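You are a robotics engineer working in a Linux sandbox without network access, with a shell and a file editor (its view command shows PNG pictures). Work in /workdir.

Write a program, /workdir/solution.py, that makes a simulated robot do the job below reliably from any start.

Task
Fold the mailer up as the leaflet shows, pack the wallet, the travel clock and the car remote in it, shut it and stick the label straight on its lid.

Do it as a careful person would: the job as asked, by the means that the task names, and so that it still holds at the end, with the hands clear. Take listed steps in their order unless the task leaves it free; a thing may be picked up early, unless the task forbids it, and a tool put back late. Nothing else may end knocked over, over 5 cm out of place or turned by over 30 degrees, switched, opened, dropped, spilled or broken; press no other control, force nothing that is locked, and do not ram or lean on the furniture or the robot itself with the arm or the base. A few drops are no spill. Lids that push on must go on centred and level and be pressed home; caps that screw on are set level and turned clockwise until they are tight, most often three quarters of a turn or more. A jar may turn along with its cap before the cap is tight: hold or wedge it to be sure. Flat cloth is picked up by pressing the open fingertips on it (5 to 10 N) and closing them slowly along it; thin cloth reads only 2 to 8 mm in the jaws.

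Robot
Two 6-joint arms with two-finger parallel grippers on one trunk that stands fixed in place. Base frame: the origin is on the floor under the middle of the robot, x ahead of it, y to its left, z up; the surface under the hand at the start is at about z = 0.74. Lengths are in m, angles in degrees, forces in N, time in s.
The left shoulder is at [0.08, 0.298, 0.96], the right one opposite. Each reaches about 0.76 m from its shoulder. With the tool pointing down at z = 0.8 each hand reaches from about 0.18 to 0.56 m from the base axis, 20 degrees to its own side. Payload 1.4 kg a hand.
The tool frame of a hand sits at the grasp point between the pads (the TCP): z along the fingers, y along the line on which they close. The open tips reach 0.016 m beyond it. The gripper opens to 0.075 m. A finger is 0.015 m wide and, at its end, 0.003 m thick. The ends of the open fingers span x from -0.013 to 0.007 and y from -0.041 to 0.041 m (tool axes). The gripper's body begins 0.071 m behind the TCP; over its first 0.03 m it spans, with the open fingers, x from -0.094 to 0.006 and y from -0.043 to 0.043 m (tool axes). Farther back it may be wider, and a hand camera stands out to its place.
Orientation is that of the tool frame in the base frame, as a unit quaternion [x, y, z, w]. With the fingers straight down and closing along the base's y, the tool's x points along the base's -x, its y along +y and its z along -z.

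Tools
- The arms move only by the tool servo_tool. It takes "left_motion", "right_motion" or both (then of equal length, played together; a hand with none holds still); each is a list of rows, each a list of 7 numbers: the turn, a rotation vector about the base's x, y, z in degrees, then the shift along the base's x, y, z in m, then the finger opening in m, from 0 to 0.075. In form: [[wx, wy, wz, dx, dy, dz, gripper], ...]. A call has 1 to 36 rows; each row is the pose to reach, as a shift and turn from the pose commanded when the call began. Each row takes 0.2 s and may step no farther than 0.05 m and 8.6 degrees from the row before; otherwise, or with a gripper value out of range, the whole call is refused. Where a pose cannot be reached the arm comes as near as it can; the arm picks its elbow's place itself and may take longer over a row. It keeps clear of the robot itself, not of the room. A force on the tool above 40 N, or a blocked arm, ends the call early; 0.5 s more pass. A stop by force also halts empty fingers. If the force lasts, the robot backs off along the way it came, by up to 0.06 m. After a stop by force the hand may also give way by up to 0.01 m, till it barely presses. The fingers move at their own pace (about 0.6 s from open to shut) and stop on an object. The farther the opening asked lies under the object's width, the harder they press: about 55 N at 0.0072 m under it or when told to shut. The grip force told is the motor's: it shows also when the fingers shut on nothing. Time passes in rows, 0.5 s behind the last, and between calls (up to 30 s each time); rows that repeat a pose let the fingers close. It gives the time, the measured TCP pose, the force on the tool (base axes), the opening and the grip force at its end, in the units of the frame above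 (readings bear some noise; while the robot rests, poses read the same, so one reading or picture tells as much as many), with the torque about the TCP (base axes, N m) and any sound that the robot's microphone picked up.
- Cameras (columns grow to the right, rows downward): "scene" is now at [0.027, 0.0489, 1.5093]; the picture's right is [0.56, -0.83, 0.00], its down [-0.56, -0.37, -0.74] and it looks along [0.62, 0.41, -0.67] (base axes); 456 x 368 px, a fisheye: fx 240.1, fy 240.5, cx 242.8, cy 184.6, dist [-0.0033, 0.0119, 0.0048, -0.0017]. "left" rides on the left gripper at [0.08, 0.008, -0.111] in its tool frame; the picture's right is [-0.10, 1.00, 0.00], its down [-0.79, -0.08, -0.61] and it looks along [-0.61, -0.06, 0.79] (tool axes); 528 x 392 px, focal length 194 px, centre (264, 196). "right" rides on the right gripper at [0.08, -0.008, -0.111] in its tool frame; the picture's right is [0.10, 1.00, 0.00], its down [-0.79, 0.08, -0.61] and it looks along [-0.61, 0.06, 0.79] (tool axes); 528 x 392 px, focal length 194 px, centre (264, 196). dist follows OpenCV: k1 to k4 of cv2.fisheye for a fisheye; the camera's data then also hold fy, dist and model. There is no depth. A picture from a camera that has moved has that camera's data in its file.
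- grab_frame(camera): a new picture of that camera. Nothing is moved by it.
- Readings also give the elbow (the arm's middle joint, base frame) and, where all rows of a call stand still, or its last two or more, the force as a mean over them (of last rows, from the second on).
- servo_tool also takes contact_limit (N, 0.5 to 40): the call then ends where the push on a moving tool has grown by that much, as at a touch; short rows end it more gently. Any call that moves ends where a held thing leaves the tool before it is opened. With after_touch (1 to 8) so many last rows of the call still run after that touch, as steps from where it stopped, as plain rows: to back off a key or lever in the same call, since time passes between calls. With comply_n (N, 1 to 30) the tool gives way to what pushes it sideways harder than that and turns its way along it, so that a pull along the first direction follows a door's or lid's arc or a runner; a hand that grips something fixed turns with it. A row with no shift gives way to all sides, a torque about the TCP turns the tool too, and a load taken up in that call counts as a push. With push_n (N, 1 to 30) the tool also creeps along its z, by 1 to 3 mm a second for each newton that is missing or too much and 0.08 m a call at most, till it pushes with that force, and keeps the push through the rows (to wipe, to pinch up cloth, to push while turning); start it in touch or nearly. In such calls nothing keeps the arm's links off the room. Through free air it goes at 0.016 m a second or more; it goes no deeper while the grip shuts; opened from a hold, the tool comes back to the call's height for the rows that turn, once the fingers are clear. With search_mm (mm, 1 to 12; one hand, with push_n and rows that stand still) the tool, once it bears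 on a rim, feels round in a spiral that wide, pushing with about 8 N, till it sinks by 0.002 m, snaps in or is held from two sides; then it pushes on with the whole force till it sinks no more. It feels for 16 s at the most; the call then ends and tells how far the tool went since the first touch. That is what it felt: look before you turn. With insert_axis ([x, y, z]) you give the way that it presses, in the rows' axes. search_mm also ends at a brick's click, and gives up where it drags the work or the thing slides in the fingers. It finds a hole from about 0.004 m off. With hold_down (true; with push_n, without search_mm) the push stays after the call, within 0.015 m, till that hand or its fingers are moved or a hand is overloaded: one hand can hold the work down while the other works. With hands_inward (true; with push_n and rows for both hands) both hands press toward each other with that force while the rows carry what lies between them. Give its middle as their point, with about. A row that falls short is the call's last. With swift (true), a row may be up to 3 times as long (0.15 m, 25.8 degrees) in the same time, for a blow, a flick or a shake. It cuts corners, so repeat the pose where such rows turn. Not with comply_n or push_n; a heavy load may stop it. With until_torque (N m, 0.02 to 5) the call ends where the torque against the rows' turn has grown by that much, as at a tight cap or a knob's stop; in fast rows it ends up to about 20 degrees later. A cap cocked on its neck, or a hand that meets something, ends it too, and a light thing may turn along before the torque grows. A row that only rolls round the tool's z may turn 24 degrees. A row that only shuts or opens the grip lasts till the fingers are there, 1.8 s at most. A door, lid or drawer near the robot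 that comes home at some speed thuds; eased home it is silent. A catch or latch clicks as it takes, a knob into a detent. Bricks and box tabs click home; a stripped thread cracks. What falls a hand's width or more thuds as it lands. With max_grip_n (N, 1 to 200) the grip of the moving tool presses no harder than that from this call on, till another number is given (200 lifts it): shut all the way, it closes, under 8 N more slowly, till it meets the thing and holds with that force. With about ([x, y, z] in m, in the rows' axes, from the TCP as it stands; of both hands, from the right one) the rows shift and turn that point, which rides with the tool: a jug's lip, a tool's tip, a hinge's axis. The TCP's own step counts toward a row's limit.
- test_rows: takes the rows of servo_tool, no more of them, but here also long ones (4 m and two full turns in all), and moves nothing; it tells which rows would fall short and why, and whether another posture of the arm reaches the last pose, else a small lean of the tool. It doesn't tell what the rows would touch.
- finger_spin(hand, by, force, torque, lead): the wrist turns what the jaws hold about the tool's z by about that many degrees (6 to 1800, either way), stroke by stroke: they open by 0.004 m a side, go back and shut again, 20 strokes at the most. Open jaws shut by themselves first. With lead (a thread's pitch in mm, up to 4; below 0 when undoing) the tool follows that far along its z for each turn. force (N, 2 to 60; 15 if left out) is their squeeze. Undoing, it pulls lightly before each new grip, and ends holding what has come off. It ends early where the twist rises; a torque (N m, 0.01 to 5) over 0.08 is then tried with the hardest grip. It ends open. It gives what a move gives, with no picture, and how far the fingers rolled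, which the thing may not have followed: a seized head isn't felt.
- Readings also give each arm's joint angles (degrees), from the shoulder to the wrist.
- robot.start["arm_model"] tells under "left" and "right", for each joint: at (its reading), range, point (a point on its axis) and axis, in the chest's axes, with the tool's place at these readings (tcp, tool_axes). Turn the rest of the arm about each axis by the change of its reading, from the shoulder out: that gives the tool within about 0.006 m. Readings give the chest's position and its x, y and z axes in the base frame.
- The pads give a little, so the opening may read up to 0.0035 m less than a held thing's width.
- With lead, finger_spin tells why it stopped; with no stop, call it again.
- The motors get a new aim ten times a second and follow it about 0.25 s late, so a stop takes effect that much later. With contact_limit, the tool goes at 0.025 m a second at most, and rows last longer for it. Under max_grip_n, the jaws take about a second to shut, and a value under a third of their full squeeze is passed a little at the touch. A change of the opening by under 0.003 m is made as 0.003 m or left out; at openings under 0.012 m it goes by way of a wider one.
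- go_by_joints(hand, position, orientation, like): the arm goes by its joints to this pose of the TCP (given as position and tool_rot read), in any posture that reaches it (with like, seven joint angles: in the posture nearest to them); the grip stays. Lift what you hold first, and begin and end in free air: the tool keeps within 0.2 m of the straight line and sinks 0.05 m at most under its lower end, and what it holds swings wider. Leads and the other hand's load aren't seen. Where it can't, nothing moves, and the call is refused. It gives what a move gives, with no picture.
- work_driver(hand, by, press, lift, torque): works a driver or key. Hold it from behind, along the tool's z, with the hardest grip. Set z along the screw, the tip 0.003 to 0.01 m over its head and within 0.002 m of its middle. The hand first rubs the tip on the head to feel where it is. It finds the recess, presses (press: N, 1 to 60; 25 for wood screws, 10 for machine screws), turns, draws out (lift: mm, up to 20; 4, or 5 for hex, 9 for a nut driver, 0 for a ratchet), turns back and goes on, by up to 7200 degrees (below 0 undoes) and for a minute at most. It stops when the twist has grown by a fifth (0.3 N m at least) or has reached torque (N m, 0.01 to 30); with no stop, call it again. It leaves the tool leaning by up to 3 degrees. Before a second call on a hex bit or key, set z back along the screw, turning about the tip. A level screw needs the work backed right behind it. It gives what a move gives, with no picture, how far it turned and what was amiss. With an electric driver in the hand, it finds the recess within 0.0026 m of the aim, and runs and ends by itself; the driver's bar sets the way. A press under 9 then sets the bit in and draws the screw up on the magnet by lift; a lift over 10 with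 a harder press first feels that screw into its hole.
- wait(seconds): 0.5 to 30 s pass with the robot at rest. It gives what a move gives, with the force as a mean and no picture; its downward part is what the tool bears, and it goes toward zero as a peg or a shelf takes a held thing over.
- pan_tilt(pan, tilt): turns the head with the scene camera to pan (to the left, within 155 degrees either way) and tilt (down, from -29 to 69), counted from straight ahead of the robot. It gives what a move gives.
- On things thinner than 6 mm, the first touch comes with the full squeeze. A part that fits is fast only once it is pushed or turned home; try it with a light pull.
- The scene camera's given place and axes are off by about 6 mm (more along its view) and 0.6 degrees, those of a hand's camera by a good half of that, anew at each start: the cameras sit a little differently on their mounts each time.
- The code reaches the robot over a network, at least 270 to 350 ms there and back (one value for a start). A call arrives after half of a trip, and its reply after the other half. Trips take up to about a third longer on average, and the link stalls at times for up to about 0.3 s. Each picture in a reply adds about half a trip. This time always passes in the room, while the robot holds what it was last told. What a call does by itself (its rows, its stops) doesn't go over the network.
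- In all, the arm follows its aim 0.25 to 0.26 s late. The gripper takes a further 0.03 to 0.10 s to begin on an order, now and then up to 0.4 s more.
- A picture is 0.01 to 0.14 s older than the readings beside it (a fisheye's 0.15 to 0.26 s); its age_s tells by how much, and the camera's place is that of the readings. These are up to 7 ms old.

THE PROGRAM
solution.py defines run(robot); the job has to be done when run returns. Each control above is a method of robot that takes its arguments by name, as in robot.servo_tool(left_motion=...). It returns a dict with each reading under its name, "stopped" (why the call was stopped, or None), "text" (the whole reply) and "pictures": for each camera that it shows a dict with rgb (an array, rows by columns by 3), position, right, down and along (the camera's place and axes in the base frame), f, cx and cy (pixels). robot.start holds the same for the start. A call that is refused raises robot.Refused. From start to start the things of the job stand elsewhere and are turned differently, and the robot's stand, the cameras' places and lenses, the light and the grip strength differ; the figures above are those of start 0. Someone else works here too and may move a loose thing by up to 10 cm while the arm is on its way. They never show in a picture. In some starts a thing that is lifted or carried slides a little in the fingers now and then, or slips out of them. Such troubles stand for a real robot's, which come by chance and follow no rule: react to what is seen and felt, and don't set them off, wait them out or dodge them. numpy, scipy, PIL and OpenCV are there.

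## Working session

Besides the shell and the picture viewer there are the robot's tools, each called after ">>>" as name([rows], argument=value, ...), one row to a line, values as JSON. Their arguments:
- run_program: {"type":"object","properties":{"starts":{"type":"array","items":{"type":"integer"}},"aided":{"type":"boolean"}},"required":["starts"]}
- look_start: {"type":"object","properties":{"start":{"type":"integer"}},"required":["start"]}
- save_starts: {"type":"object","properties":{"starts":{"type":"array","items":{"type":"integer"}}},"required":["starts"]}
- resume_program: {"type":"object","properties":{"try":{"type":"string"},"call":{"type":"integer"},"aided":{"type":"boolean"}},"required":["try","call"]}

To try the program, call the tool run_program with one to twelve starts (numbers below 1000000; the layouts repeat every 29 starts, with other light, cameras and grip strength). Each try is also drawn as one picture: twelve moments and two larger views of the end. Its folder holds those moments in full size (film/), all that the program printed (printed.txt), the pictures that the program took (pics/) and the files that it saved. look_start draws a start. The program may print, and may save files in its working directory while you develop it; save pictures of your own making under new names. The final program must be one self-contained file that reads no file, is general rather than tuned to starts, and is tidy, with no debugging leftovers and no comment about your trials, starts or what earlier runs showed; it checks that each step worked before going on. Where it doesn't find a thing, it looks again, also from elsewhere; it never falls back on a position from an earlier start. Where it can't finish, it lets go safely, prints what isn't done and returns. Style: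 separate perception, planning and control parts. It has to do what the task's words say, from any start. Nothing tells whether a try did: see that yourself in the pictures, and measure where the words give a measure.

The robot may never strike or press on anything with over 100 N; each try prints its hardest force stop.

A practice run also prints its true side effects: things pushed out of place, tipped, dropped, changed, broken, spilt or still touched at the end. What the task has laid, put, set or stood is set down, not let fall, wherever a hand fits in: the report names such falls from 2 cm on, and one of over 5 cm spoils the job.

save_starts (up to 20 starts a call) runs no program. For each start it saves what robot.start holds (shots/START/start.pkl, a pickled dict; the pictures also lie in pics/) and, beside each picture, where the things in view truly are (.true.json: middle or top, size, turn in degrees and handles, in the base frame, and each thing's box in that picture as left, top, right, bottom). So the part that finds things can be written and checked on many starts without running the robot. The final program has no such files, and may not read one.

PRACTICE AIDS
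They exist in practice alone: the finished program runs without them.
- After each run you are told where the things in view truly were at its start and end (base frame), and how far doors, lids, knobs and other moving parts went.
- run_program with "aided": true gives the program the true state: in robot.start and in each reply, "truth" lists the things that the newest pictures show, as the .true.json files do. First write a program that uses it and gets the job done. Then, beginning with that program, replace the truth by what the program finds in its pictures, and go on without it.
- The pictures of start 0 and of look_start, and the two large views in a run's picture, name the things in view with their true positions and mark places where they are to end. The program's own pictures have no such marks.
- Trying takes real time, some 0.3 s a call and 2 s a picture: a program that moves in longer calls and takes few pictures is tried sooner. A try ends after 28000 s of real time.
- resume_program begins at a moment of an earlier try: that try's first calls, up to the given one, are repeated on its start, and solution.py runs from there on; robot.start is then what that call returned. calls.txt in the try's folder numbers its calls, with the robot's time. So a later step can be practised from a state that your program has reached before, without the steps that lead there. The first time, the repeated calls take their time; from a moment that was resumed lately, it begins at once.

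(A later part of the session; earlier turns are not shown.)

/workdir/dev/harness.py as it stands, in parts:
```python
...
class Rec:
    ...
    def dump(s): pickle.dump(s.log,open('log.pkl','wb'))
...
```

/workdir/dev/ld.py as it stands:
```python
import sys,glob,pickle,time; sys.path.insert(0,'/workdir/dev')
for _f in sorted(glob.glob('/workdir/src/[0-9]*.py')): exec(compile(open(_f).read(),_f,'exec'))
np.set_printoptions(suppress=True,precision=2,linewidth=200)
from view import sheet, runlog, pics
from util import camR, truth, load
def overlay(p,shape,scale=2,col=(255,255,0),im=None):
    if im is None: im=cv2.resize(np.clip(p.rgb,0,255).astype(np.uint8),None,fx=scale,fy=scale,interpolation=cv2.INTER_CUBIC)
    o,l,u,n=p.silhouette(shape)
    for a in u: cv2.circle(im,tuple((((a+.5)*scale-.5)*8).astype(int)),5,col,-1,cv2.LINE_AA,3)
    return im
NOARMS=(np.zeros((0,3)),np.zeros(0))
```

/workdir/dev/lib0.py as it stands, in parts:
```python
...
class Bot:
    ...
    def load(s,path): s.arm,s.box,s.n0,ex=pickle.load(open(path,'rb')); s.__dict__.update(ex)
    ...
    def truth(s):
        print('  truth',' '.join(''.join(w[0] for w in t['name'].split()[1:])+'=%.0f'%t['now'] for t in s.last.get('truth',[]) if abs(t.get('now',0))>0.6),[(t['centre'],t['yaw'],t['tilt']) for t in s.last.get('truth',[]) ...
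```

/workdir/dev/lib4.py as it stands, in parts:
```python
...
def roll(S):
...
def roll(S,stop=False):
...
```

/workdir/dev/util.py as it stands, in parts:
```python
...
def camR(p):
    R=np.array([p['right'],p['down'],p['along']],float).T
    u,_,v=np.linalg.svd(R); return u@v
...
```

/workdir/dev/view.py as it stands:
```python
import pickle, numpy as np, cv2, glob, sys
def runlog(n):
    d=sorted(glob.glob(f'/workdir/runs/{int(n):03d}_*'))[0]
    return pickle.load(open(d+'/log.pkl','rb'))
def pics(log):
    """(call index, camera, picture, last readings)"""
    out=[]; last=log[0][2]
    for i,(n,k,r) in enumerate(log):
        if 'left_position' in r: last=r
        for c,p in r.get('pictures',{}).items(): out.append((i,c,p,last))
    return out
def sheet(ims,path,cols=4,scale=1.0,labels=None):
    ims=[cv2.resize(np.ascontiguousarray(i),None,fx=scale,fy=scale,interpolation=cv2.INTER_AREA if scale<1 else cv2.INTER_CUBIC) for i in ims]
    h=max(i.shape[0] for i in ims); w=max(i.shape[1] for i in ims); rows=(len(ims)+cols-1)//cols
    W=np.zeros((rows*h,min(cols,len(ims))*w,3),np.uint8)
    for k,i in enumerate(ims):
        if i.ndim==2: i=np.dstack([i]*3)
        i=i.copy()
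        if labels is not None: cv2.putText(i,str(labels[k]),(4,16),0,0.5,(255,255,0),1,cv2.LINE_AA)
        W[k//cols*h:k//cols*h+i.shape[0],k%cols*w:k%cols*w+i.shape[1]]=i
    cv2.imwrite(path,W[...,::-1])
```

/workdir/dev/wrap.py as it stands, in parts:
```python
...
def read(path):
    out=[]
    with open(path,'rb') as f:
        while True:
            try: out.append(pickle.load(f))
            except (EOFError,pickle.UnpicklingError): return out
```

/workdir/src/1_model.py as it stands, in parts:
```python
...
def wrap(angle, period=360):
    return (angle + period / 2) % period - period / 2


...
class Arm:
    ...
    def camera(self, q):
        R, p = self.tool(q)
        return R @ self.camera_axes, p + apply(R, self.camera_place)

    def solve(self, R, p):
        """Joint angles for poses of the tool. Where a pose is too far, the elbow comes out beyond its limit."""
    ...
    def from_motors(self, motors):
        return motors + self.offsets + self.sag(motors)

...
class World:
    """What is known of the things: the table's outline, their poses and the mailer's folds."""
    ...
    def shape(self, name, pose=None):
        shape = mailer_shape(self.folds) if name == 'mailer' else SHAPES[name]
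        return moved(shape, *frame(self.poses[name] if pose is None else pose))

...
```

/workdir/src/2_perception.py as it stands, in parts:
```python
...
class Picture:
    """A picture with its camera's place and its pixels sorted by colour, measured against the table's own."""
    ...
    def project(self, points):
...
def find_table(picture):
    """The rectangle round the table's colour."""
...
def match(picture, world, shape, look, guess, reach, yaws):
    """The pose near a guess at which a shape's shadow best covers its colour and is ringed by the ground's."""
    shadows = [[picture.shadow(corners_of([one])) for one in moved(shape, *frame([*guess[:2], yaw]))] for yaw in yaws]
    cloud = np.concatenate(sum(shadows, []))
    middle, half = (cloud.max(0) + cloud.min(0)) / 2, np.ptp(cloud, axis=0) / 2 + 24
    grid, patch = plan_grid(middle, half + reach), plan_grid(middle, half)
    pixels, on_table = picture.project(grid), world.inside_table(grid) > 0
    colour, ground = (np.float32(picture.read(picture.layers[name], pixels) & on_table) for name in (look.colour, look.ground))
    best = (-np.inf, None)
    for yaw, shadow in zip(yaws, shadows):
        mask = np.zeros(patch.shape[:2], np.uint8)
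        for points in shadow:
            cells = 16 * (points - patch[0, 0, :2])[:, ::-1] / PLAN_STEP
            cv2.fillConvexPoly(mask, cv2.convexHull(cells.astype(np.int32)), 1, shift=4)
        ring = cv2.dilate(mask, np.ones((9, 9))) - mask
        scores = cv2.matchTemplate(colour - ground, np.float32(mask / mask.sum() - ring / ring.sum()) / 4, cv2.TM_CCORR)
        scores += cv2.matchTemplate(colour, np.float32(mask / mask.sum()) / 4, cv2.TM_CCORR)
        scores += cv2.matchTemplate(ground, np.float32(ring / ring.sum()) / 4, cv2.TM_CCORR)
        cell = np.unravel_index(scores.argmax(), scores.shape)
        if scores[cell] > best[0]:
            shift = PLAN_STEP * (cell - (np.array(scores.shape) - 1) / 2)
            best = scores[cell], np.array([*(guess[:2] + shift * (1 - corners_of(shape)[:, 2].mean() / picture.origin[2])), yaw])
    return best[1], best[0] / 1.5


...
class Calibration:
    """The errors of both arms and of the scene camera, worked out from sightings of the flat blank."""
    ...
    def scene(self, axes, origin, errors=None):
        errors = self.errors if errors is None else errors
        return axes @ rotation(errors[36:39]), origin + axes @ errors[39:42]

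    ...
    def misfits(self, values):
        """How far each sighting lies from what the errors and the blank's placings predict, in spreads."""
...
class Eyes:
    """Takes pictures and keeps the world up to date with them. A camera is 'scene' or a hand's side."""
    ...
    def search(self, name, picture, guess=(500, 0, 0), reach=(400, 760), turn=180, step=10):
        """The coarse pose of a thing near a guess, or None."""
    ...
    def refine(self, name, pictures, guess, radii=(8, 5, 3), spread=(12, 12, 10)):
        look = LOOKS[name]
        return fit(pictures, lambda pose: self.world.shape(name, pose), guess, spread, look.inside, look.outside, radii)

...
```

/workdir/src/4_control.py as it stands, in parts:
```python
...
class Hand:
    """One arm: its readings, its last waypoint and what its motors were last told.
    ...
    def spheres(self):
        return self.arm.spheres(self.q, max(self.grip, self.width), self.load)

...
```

```bash
cd /workdir; cat >> dev/ld.py <<'E'
import wrap as W
def logof(n,start=None):
    return W.read(sorted(glob.glob(f'/workdir/runs/{int(n):03d}_start{"*" if start is None else start}/log.bin'))[0])
def grabs(log):
    """(call, camera, shot, hands' motors, widths)"""
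    H={s:Hand(s) for s in SIDES}; out=[]
    for i,n,k,r in log:
        if n=='mark': continue
        if 'left_position' in r:
            for h in H.values(): h.read(r)
        if n=='grab_frame':
            c=k['camera']; out.append((i,{'left':LEFT,'right':RIGHT}.get(c,c),r['pictures'][c],{s:H[s].motors for s in SIDES},{s:H[s].width for s in SIDES}))
    return out
def picture_of(g,cal,tint=None):
    i,c,shot,m,w=g; arms=[np.concatenate(x) for x in zip(*(cal.arm(s).spheres(cal.arm(s).from_motors(m[s]),w[s]) for s in SIDES))]
    if c=='scene':
        state=camR(shot),1000*np.array(shot['position'])-TABLE_TOP; place=cal.scene(*state)
    else: state=m[c]; place=cal.arm(c).camera(cal.arm(c).from_motors(state))
    return Picture(shot,*place,arms,tint),state
def alltruth(s):
    return {n:np.array([1000*t['centre'][0],1000*t['centre'][1],t['yaw']]) for n,t in truth(s%29).items() if 'yaw' in t and 'centre' in t}
E
cat > dev/u1.py <<'E'
from ld import *
S=[0,2,6,7,8,11,17,18,20,23,24,25]; out={}
for s in S:
    L=logof(96,s); G=grabs(L); err,pl=[r for i,n,k,r in L if n=='mark'][0]
    cal=Calibration(); cal.errors=err.copy(); cal.placings=list(pl)
    for g in G[1:]:
        p,st=picture_of(g,cal); cal.add(p,g[1],st)
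    for _ in range(6): m=cal.solve()
    out[s]=cal; print(s,len(cal.sightings),round(m,2),cal.errors[:18].round(1),cal.errors[30:33].round(1),cal.errors[36:].round(1),(cal.placings[0]-alltruth(s)['mailer']).round(1))
pickle.dump({s:(c.errors,c.placings,[tuple(x) for x in c.sightings]) for s,c in out.items()},open('/workdir/dev/cal96.pkl','wb'))
E=np.array([np.r_[c.errors[:36]].reshape(2,18) for c in out.values()]); print(E.mean(0)); print(E.std(0))
E
python dev/u1.py; python - <<'E'
import sys; sys.path.insert(0,'/workdir/dev')
from ld import *
ims=[grabs(logof(96,s))[0][2]['rgb'] for s in [0,2,6,7,8,11,17,18,20,23,24,25]]
sheet(ims,'/workdir/v/a.png',4,1)
E
```

```text
0 13 0.89 [-0.1 -0.1  0.6  1.8  1.  -0.7 -0.1  0.1  0.   3.6 -0.8 -1.6 -0.  -0.5 -0.   4.2  2.2  2.1] [ 0.  -0.9  0. ] [  0.6   0.2   0.1   5.    7.1 -14.8] [-4.5 -0.4 -0.4]
2 9 0.28 [-0.2 -0.3 -0.5 -0.8  0.1  0.2 -0.2  0.3  0.  -1.9 -0.5  2.4  0.  -0.5 -0.1 -0.1 -2.5 -0.9] [ 0.1 -0.9  0. ] [  0.2   0.5  -0.5  -4.8  -1.2 -11.2] [ 5.6 -3.4 -0.3]
6 12 0.48 [ 0.4 -0.5  0.4  1.7  3.6  1.1  0.3 -0.   0.  -0.  -0.3  2.4 -0.3 -0.8  0.2  1.6  3.7 -2.3] [ 0.  -1.3  0. ] [-0.5  0.2  0.4  5.2  2.5 -8.1] [-4.9 -2.7 -0.5]
7 12 0.65 [ 0.1 -0.5  1.3  2.1  0.9 -0.2 -0.1 -0.1  0.  -1.3 -0.5  0.8  0.1 -0.7  0.1  1.7 -0.4 -0.9] [ 0.1 -0.5  0.1] [  0.2   0.2   0.6  -0.8  -2.8 -10.1] [-11.   -1.4  -0.4]
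8 10 0.54 [-0.6  0.1  0.3  2.8  1.5  4.1 -0.4 -0.2 -0.   0.1  4.3 -1.1 -0.2 -1.  -0.3  6.8 -0.7 -1.4] [ 0.3 -1.   0.4] [-0.1  0.2  0.8  0.3  4.2 -8.4] [ 0.7 -8.4 -0.3]
11 9 0.31 [-0.5 -0.1  0.3  1.2 -1.2  3.6 -0.2  0.2  0.  -3.2  2.1  4.   0.  -0.6 -0.3  3.9 -0.9 -0.3] [-0.  -0.5  0.1] [ 0.3  0.2  0.1 -0.4  1.3  0.7] [-2.2  1.3 -0.2]
17 8 0.45 [-0.3  0.1  1.   3.3  0.1 -1.8  0.1  0.1  0.   1.4 -1.3 -1.5 -0.3 -0.  -0.2  5.7 -1.   0.8] [ 0.3 -0.6 -0.1] [-0.   0.4  0.2 -0.5  1.6  6.3] [-11.8  -2.6  -0.4]
18 12 0.63 [ 0.5 -0.1 -0.2 -1.7  1.6  0.3 -0.1  0.1 -0.  -1.8  3.   1.4 -0.  -0.8  0.2 -5.7  2.   0.7] [ 0.1 -0.9  0.3] [ -0.   -0.1   0.    5.2  -1.9 -11.7] [-0.5  2.6  0.7]
20 10 0.65 [-0.1  0.5 -0.3  1.   0.2 -2.6 -0.2 -0.  -0.1  5.2  3.4 -2.1 -0.1 -1.1 -0.  -1.8 -0.3  1. ] [ 0.1 -0.9  0.2] [-0.2  0.1 -0.4  3.2  7.1  2.9] [-5.8 -0.4 -0.1]
23 11 0.66 [ 0.1  0.2  0.5  1.3  1.6 -4.4 -0.  -0.  -0.1  0.2  3.6  1.2 -0.6 -0.4  0.   1.5  3.2 -0.1] [-0.2 -0.8 -0.2] [-0.1  0.  -0.2  3.   3.3 -1.9] [-2.3 -1.3 -0.5]
24 11 0.61 [-0.   0.7 -0.4  3.3  2.2 -1.3 -0.3 -0.1 -0.  -0.5  0.   4.7 -0.4 -1.  -0.   6.2 -3.1  0.1] [ 0.2 -0.5 -0.1] [-0.  -0.1  0.6 -4.8  5.  -6.2] [-2.1 -6.3 -1. ]
25 10 0.6 [ 0.3 -0.1 -0.5 -2.1  1.4 -1.3 -0.2 -0.1 -0.   2.8  1.6  2.3 -0.1 -1.3  0.2 -8.9  1.4 -4.1] [-0.  -0.6  0.3] [-0.1 -0.3 -0.3 -0.6  0.5  6.2] [ 0.  -0.7  0.4]
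[[-0.04 -0.01  0.21  1.17  1.08 -0.24 -0.13  0.01 -0.01  0.39  1.23  1.06 -0.15 -0.73 -0.02  1.27  0.31 -0.45]
 [ 0.16 -0.08 -0.02  0.68  1.27  0.08 -0.07  0.08  0.   -0.94 -0.41 -0.01  0.08 -0.79  0.08  0.79  0.26 -1.75]]
[[0.33 0.34 0.56 1.75 1.15 2.3  0.19 0.14 0.02 2.38 1.93 2.15 0.2  0.34 0.16 4.6  2.07 1.58]
 [0.33 0.2  0.39 1.15 1.55 1.46 0.17 0.23 0.03 3.59 2.7  3.57 0.13 0.24 0.17 3.96 1.13 2.17]]
```

View /workdir/v/a.png

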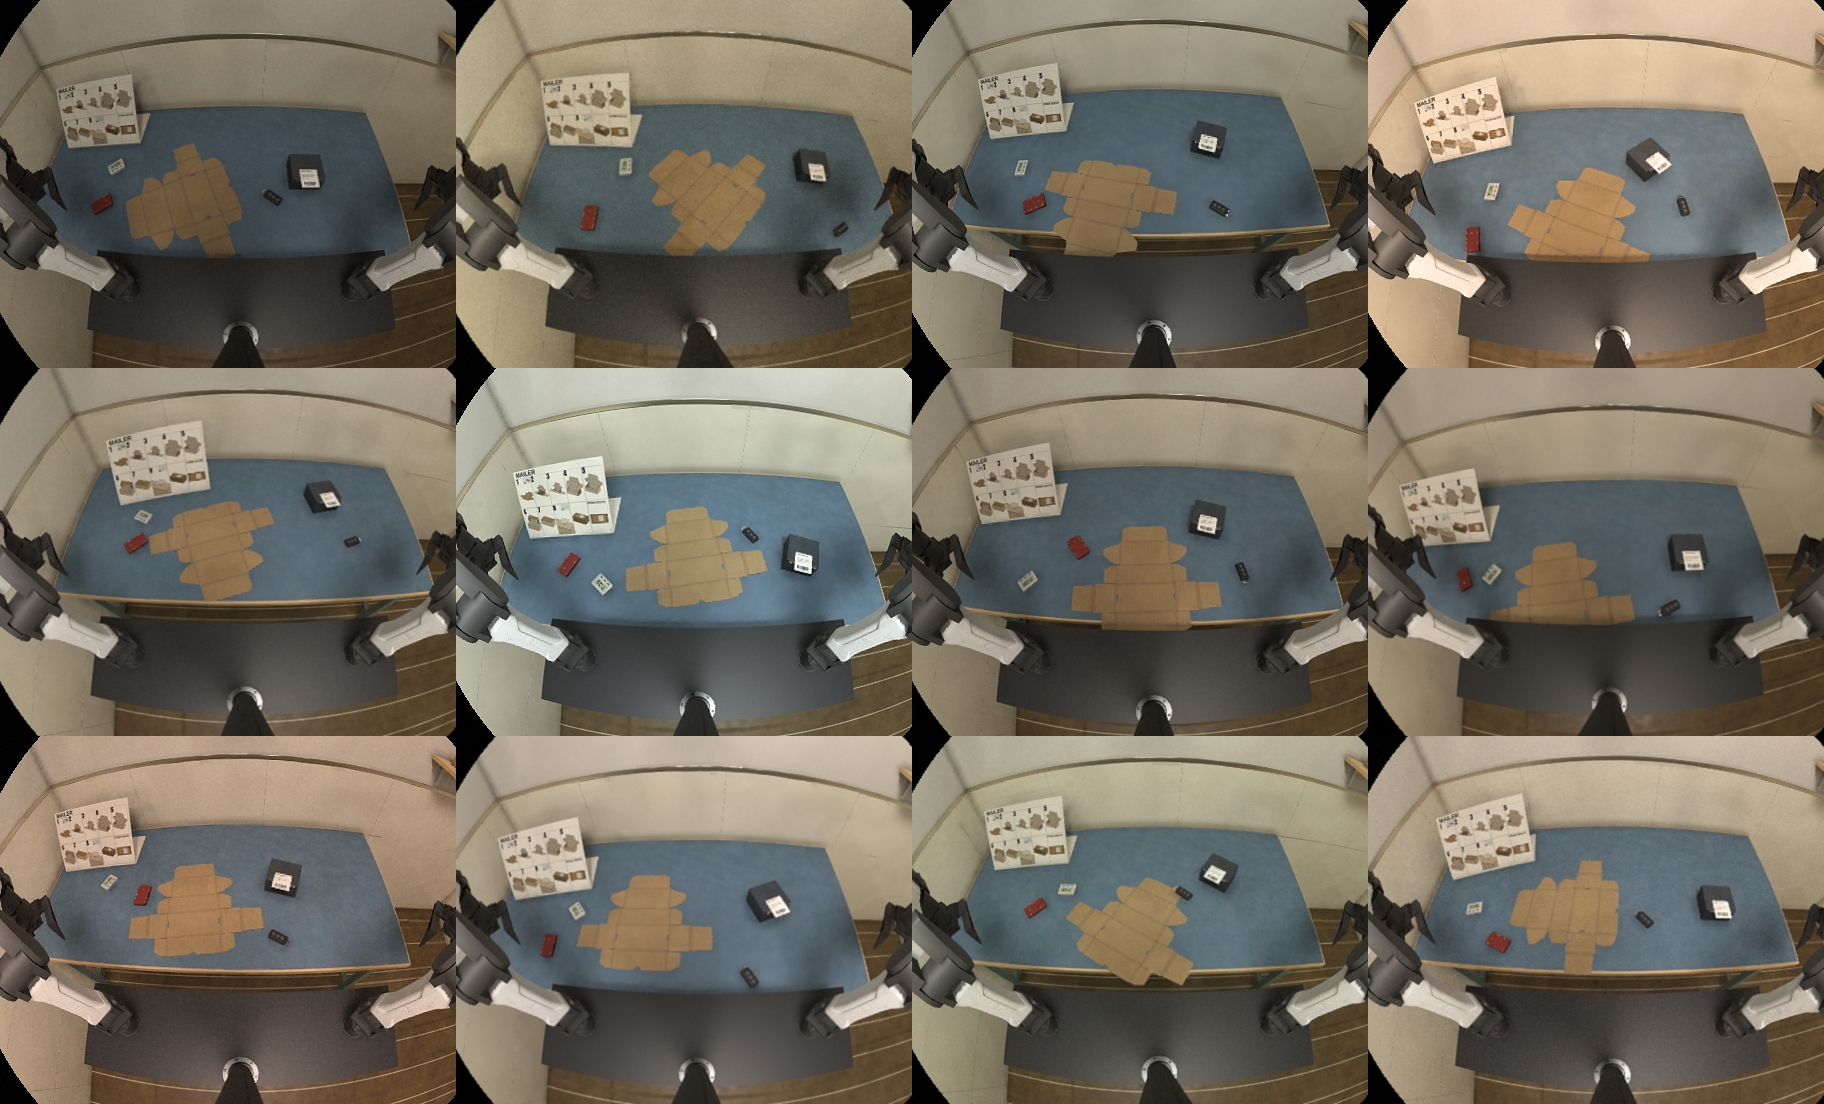

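```bash
cd /workdir; cat > dev/u2.py <<'E'
from ld import *
from scipy.sparse import lil_matrix
D=pickle.load(open(sys.argv[1],'rb')); C=[]
for s,(e,pl,si) in D.items():
    c=Calibration(); c.errors=e; c.placings=pl; c.sightings=[Sighting(*x) for x in si]; c.truth=alltruth(s)['mailer']; C.append(c)
spread=np.r_[c.ARM_SPREAD,c.ARM_SPREAD,c.SCENE_SPREAD]; S0=Arm.SAG.copy()
def part_(c,v,g):
    Arm.SAG=S0+np.r_[0,g[:5]]; w=v.copy(); mirror=np.array([-1,1,1,1,-1,-1, 1,1,1,1,-1,1, -1,1,-1,1,-1,1]); w[:18]+=g[5:]; w[18:36]+=g[5:]*mirror
    return np.r_[c.misfits(w).ravel(),v[:42]/spread,(v[42:]-c.truth)/[.4,.4,.3]]
def solve(gs):
    V=[np.r_[c.errors,c.placings[0]] for c in C]; g=np.zeros(23)
    for it in range(4):
        H=np.diag(1/gs**2); b=-g/gs**2; keep=[]; cost=0
        for c,v in zip(C,V):
            r=part_(c,v,g); wt=1/np.sqrt(1+(r/3)**2); cost+=(r*r*wt).sum()
            A=np.stack([(part_(c,v+1e-4*e,g)-r)/1e-4 for e in np.eye(45)],1)*wt[:,None]; B=np.stack([(part_(c,v,g+1e-4*e)-r)/1e-4 for e in np.eye(23)],1)*wt[:,None]; r=r*wt
            P=np.linalg.pinv(A); B2=B-A@(P@B); H+=B2.T@B2; b-=B2.T@r; keep.append((P,B,r))
        dg=np.linalg.solve(H,b); g=g+dg
        V=[v-P@(r+B@dg) for v,(P,B,r) in zip(V,keep)]
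    sd=np.sqrt(np.diag(np.linalg.inv(H))); E=np.array([v[:36].reshape(2,18) for v in V]).reshape(-1,18)
    print('cost',round(cost,1),'SAG',(S0[1:]+g[:5]).round(3),sd[:5].round(3)); print(' g',g[5:]); print(' sd',E.std(0),' misfit',np.mean([np.sqrt(np.mean(part_(c,v,g)[:-45]**2)) for c,v in zip(C,V)]))
z=1e-5
solve(np.full(23,z))
solve(np.r_[.2,.2,.5,1,1,[z]*18])
solve(np.r_[.2,.2,.5,1,1,spread[:18]*2])
E
python dev/u2.py dev/cal96.pkl
```

```text
cost 567.5 SAG [0.05 0.05 0.48 1.1  1.1 ] [0. 0. 0. 0. 0.]
 g [-0. -0.  0.  0. -0. -0. -0.  0. -0. -0.  0.  0. -0. -0. -0.  0.  0. -0.]
 sd [0.32 0.3  0.47 1.54 1.37 1.96 0.18 0.2  0.03 3.05 2.52 3.01 0.21 0.3  0.15 7.01 1.93 1.98]  misfit 0.5649517118422643
cost 532.3 SAG [ 0.03  0.04  0.5   0.69 -0.85] [0.01 0.04 0.06 0.13 0.66]
 g [-0.  0. -0.  0.  0. -0. -0.  0. -0. -0.  0.  0. -0. -0. -0.  0. -0. -0.]
 sd [0.31 0.29 0.45 1.55 1.36 1.98 0.18 0.2  0.03 3.05 2.48 2.95 0.28 0.29 0.15 6.97 2.05 1.87]  misfit 0.54779583206921
cost 454.8 SAG [ 0.04  0.03  0.57  1.04 -0.33] [0.01 0.07 0.07 0.15 0.68]
 g [-0.07  0.28 -0.25  1.2  -0.04 -0.12 -0.1   0.08 -0.12 -0.29  0.74  1.13 -0.12 -0.86 -0.04  4.26 -0.76 -1.71]
 sd [0.29 0.32 0.46 1.52 1.37 1.96 0.18 0.21 0.03 2.87 2.31 3.05 0.14 0.23 0.14 6.93 2.03 1.65]  misfit 0.5353777251135633
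```

```bash
cd /workdir; cat > dev/u3.py <<'E'
from ld import *
S=[0,2,6,7,8,11,17,18,20,23,24,25]; D=pickle.load(open('/workdir/dev/cal96.pkl','rb')); ims=[]
for s in S:
    G=grabs(logof(96,s)); cal=Calibration(); p,_=picture_of(G[0],cal); w=World(); w.table=find_table(p); e=Eyes(None,w); T=alltruth(s); o=[]; im=None
    for n,tn in (('wallet','wallet'),('clock','travel clock'),('remote','car remote'),('feeder','label'),('leaflet',None)):
        t=time.time(); pose=e.search(n,p,guess=(500,0,-90),turn=180 if n!='leaflet' else 40)
        if pose is None: o.append(f'{n} NONE {e.score:.2f}'); continue
        f=e.refine(n,[p],pose); d=f.values-T.get(tn,0); d[2]=wrap(d[2],LOOKS[n].period)
        o.append(f'{n} {e.score:.2f} {f.share:.2f} {d.round(0)}'); im=overlay(p,w.shape(n,f.values),im=im)
    u=(p.project(np.c_[np.concatenate([np.linspace(a,b,20) for a,b in zip(w.table,np.roll(w.table,1,0))]),np.zeros(80)])*2).astype(np.int32); cv2.polylines(im,[u],True,(255,0,255))
    print(s,*o); ims.append(im[100:600,30:])
sheet(ims[:6],'/workdir/v/a.png',2,1)
sheet(ims[6:],'/workdir/v/b.png',2,1)
E
time python dev/u3.py; grep -h -o '"name": "[^"]*leaf[^}]*}' shots/*/pics/*.true.json | head -12
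```

```text
0 wallet 0.52 0.95 [-5. -1.  0.] clock 0.62 0.98 [-4.  3.  2.] remote 0.44 0.52 [ 157. -158.   40.] feeder 0.54 0.67 [ 0. 13. -4.] leaflet NONE 0.16
2 wallet 0.52 0.90 [ 5. -4. -1.] clock 0.61 0.94 [ 7. -0.  4.] remote 0.43 0.48 [331.  21. -34.] feeder 0.55 0.70 [ 5.  9. -3.] leaflet NONE 0.23
6 wallet 0.51 0.88 [2. 3. 2.] clock 0.60 0.86 [8. 9. 8.] remote 0.44 0.45 [377. -38.  17.] feeder 0.53 0.59 [11.  4.  1.] leaflet NONE 0.17
7 wallet 0.49 0.90 [-18. -10.   2.] clock 0.58 0.83 [-16.  -2.   3.] remote 0.41 0.65 [-12.   2.  -3.] feeder 0.56 0.78 [-16.  -1.   2.] leaflet NONE 0.16
8 wallet 0.48 0.77 [ 5. -7.  0.] clock 0.62 0.96 [10. -0. -3.] remote 0.42 0.45 [315.  56.  -3.] feeder 0.51 0.65 [38. 54.  7.] leaflet NONE 0.26
11 wallet 0.52 0.97 [-5.  5. -0.] clock 0.62 0.82 [-1.  9.  0.] remote 0.43 0.46 [-116. -126.  -49.] feeder 0.57 0.67 [ 2.  2. -1.] leaflet NONE 0.19
17 wallet 0.52 0.92 [-8.  5. -0.] clock 0.61 0.89 [-5. 12.  2.] remote 0.43 0.74 [-14.  -1.  -4.] feeder 0.55 0.48 [-7.  0. -2.] leaflet NONE 0.17
18 wallet 0.50 0.85 [-4. -2.  1.] clock 0.61 0.78 [0. 7. 0.] remote 0.43 0.49 [ 271. -121.  -26.] feeder 0.56 0.64 [ 5. 13. -3.] leaflet NONE 0.14
20 wallet 0.52 0.96 [11.  9. -0.] clock 0.62 0.99 [19. 17. -3.] remote 0.46 0.74 [ 3.  1. -0.] feeder 0.56 0.84 [11. -2. -0.] leaflet NONE 0.17
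23 wallet 0.49 0.85 [ 8.  5. -1.] clock 0.63 0.99 [12.  7. -2.] remote 0.42 0.46 [ 360. -121.   80.] feeder 0.55 0.65 [-2. -2.  2.] leaflet NONE 0.21
24 wallet 0.51 0.92 [  3. -18.   1.] clock 0.60 0.86 [ 10. -12.  -4.] remote 0.42 0.43 [ 127. -242.  -79.] feeder 0.55 0.81 [  5. -19.   1.] leaflet NONE 0.21
25 wallet 0.51 0.90 [ 3. -2. -1.] clock 0.62 0.99 [9. 3. 1.] remote 0.46 0.73 [ 3. -8.  0.] feeder 0.56 0.77 [  8. -12.  -1.] leaflet NONE 0.18
real	0m8.404s
user	0m8.257s
sys	0m0.236s
```

View /workdir/v/a.png

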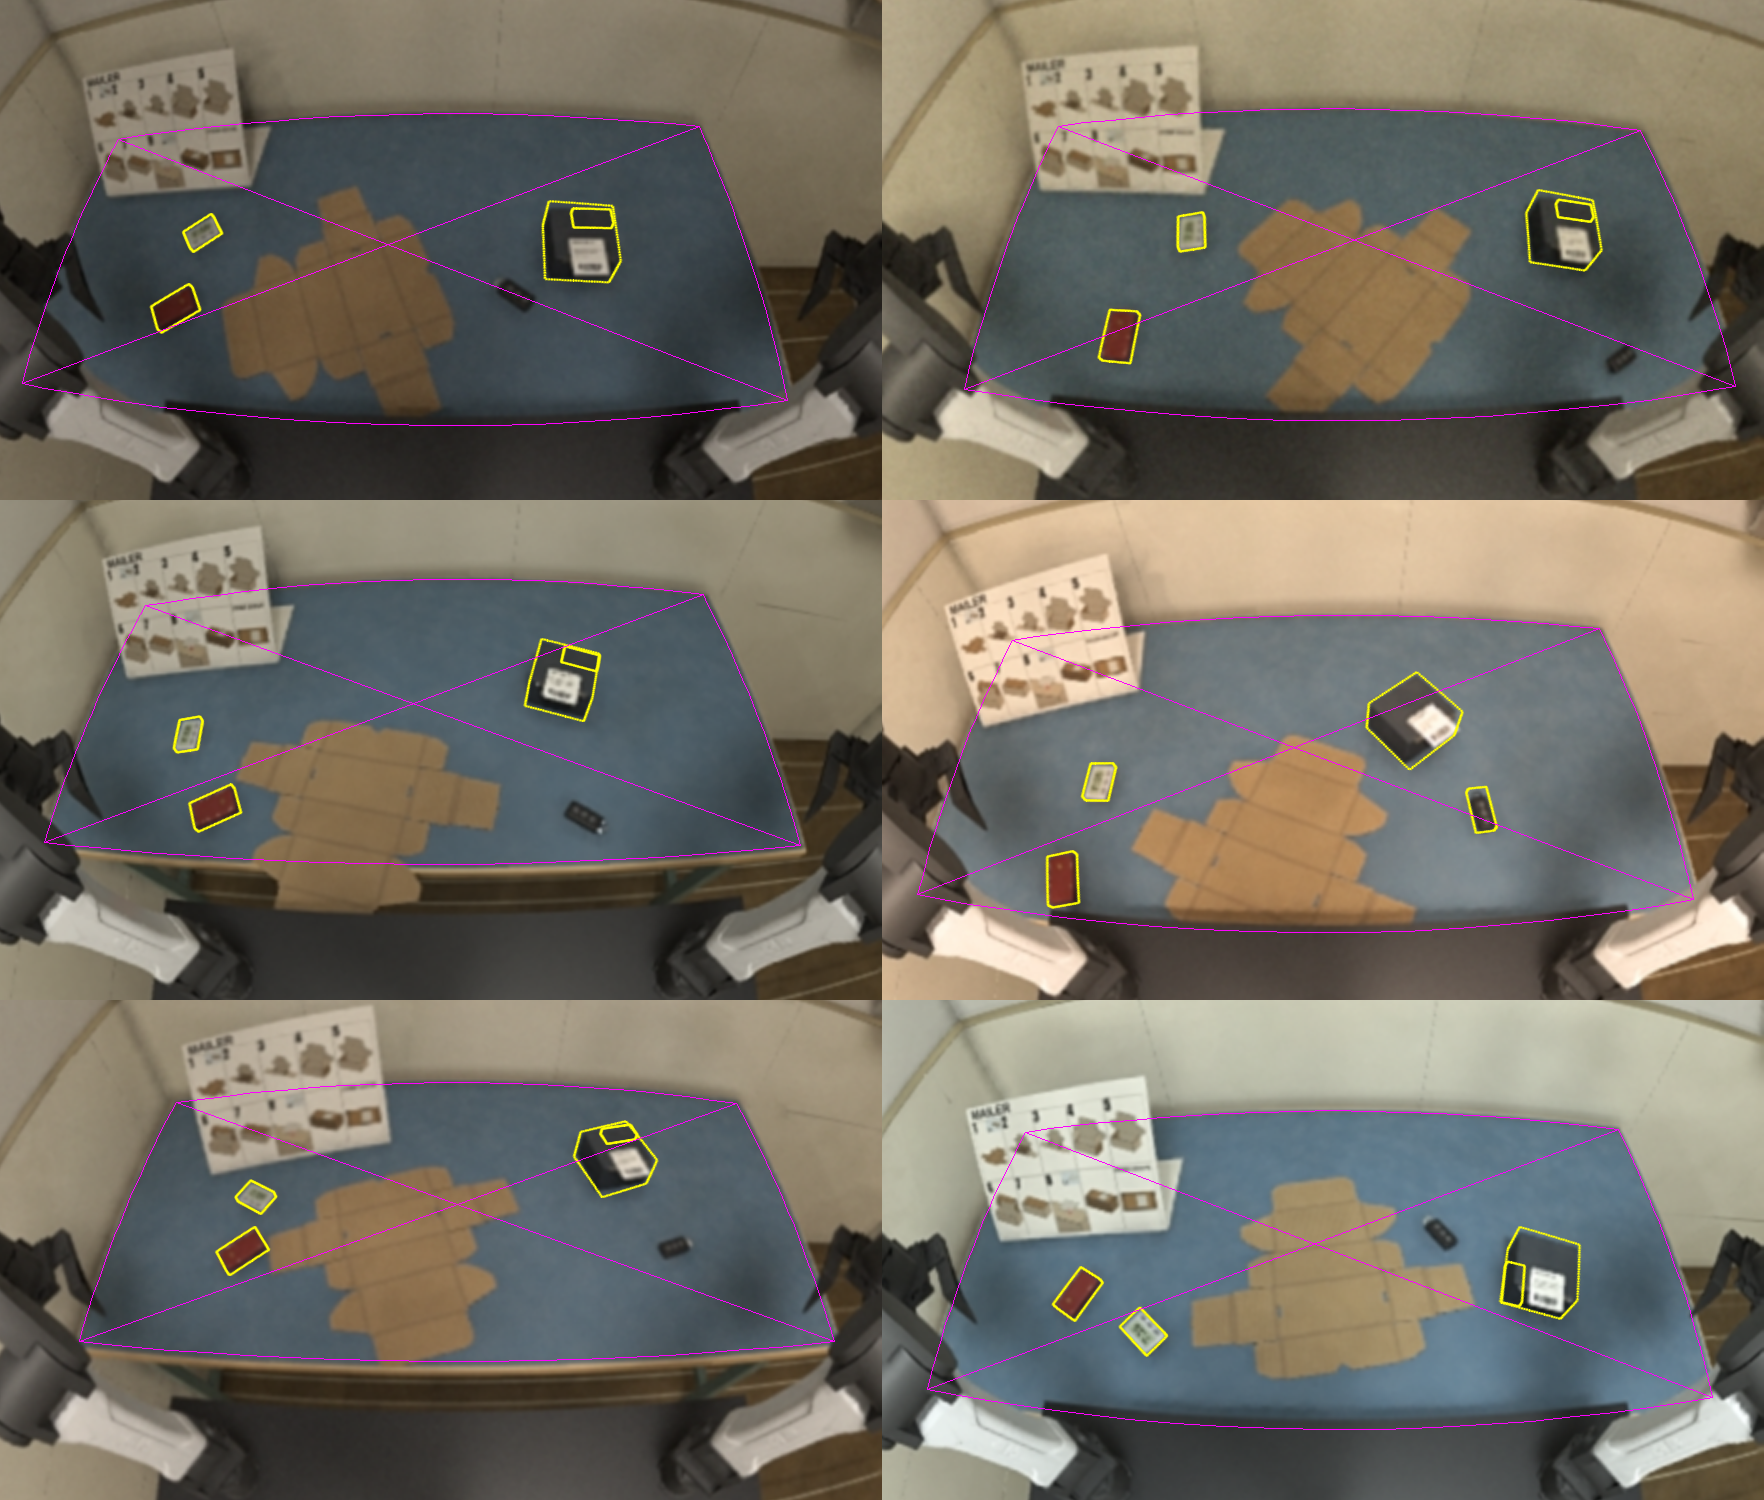

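```bash
cd /workdir; python - <<'E'
import re
p='src/2_perception.py'; s=open(p).read()
old=s[s.index("        ring = cv2.dilate(mask"):s.index("        cell = np.unravel_index")]
new='''        ring = cv2.dilate(mask, np.ones((7, 7))) - mask
        scores = (cv2.matchTemplate(colour, np.float32(mask / mask.sum()), cv2.TM_CCORR)
                  * cv2.matchTemplate(ground, np.float32(ring / ring.sum()), cv2.TM_CCORR))
'''
s=s.replace(old,new).replace("return best[1], best[0] / 1.5","return best[1], best[0]")
open(p,'w').write(s)
E
cat > dev/u4.py <<'E'
from ld import *
S=[0,2,6,7,8,11,17,18,20,23,24,25]; ims=[]
def layers(p):
    im=np.zeros(p.rgb.shape,np.uint8)
    for n,c in (('thing',(255,0,255)),('table',(0,0,200)),('card',(200,130,0)),('red',(255,0,0)),('pale',(200,200,200)),('dark',(0,110,0)),('white',(255,255,255))): im[p.layers[n]]=c
    return im
if __name__=='__main__':
  for s in S:
    L=logof(96,s); G=grabs(L); cal=Calibration(); p,_=picture_of(G[0],cal); ims.append(layers(p)[60:300])
    for t in {t['name']:t for i,n,k,r in L if n!='mark' for t in r.get('truth',[])}.values():
        if 'mailer' not in t['name'] and t['name'] not in('wallet','travel clock','car remote','label','label feeder'): print(s,t)
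  sheet(ims,'/workdir/v/a.png',3,1.3)
E
python dev/u4.py
```

```text
(no output)
```

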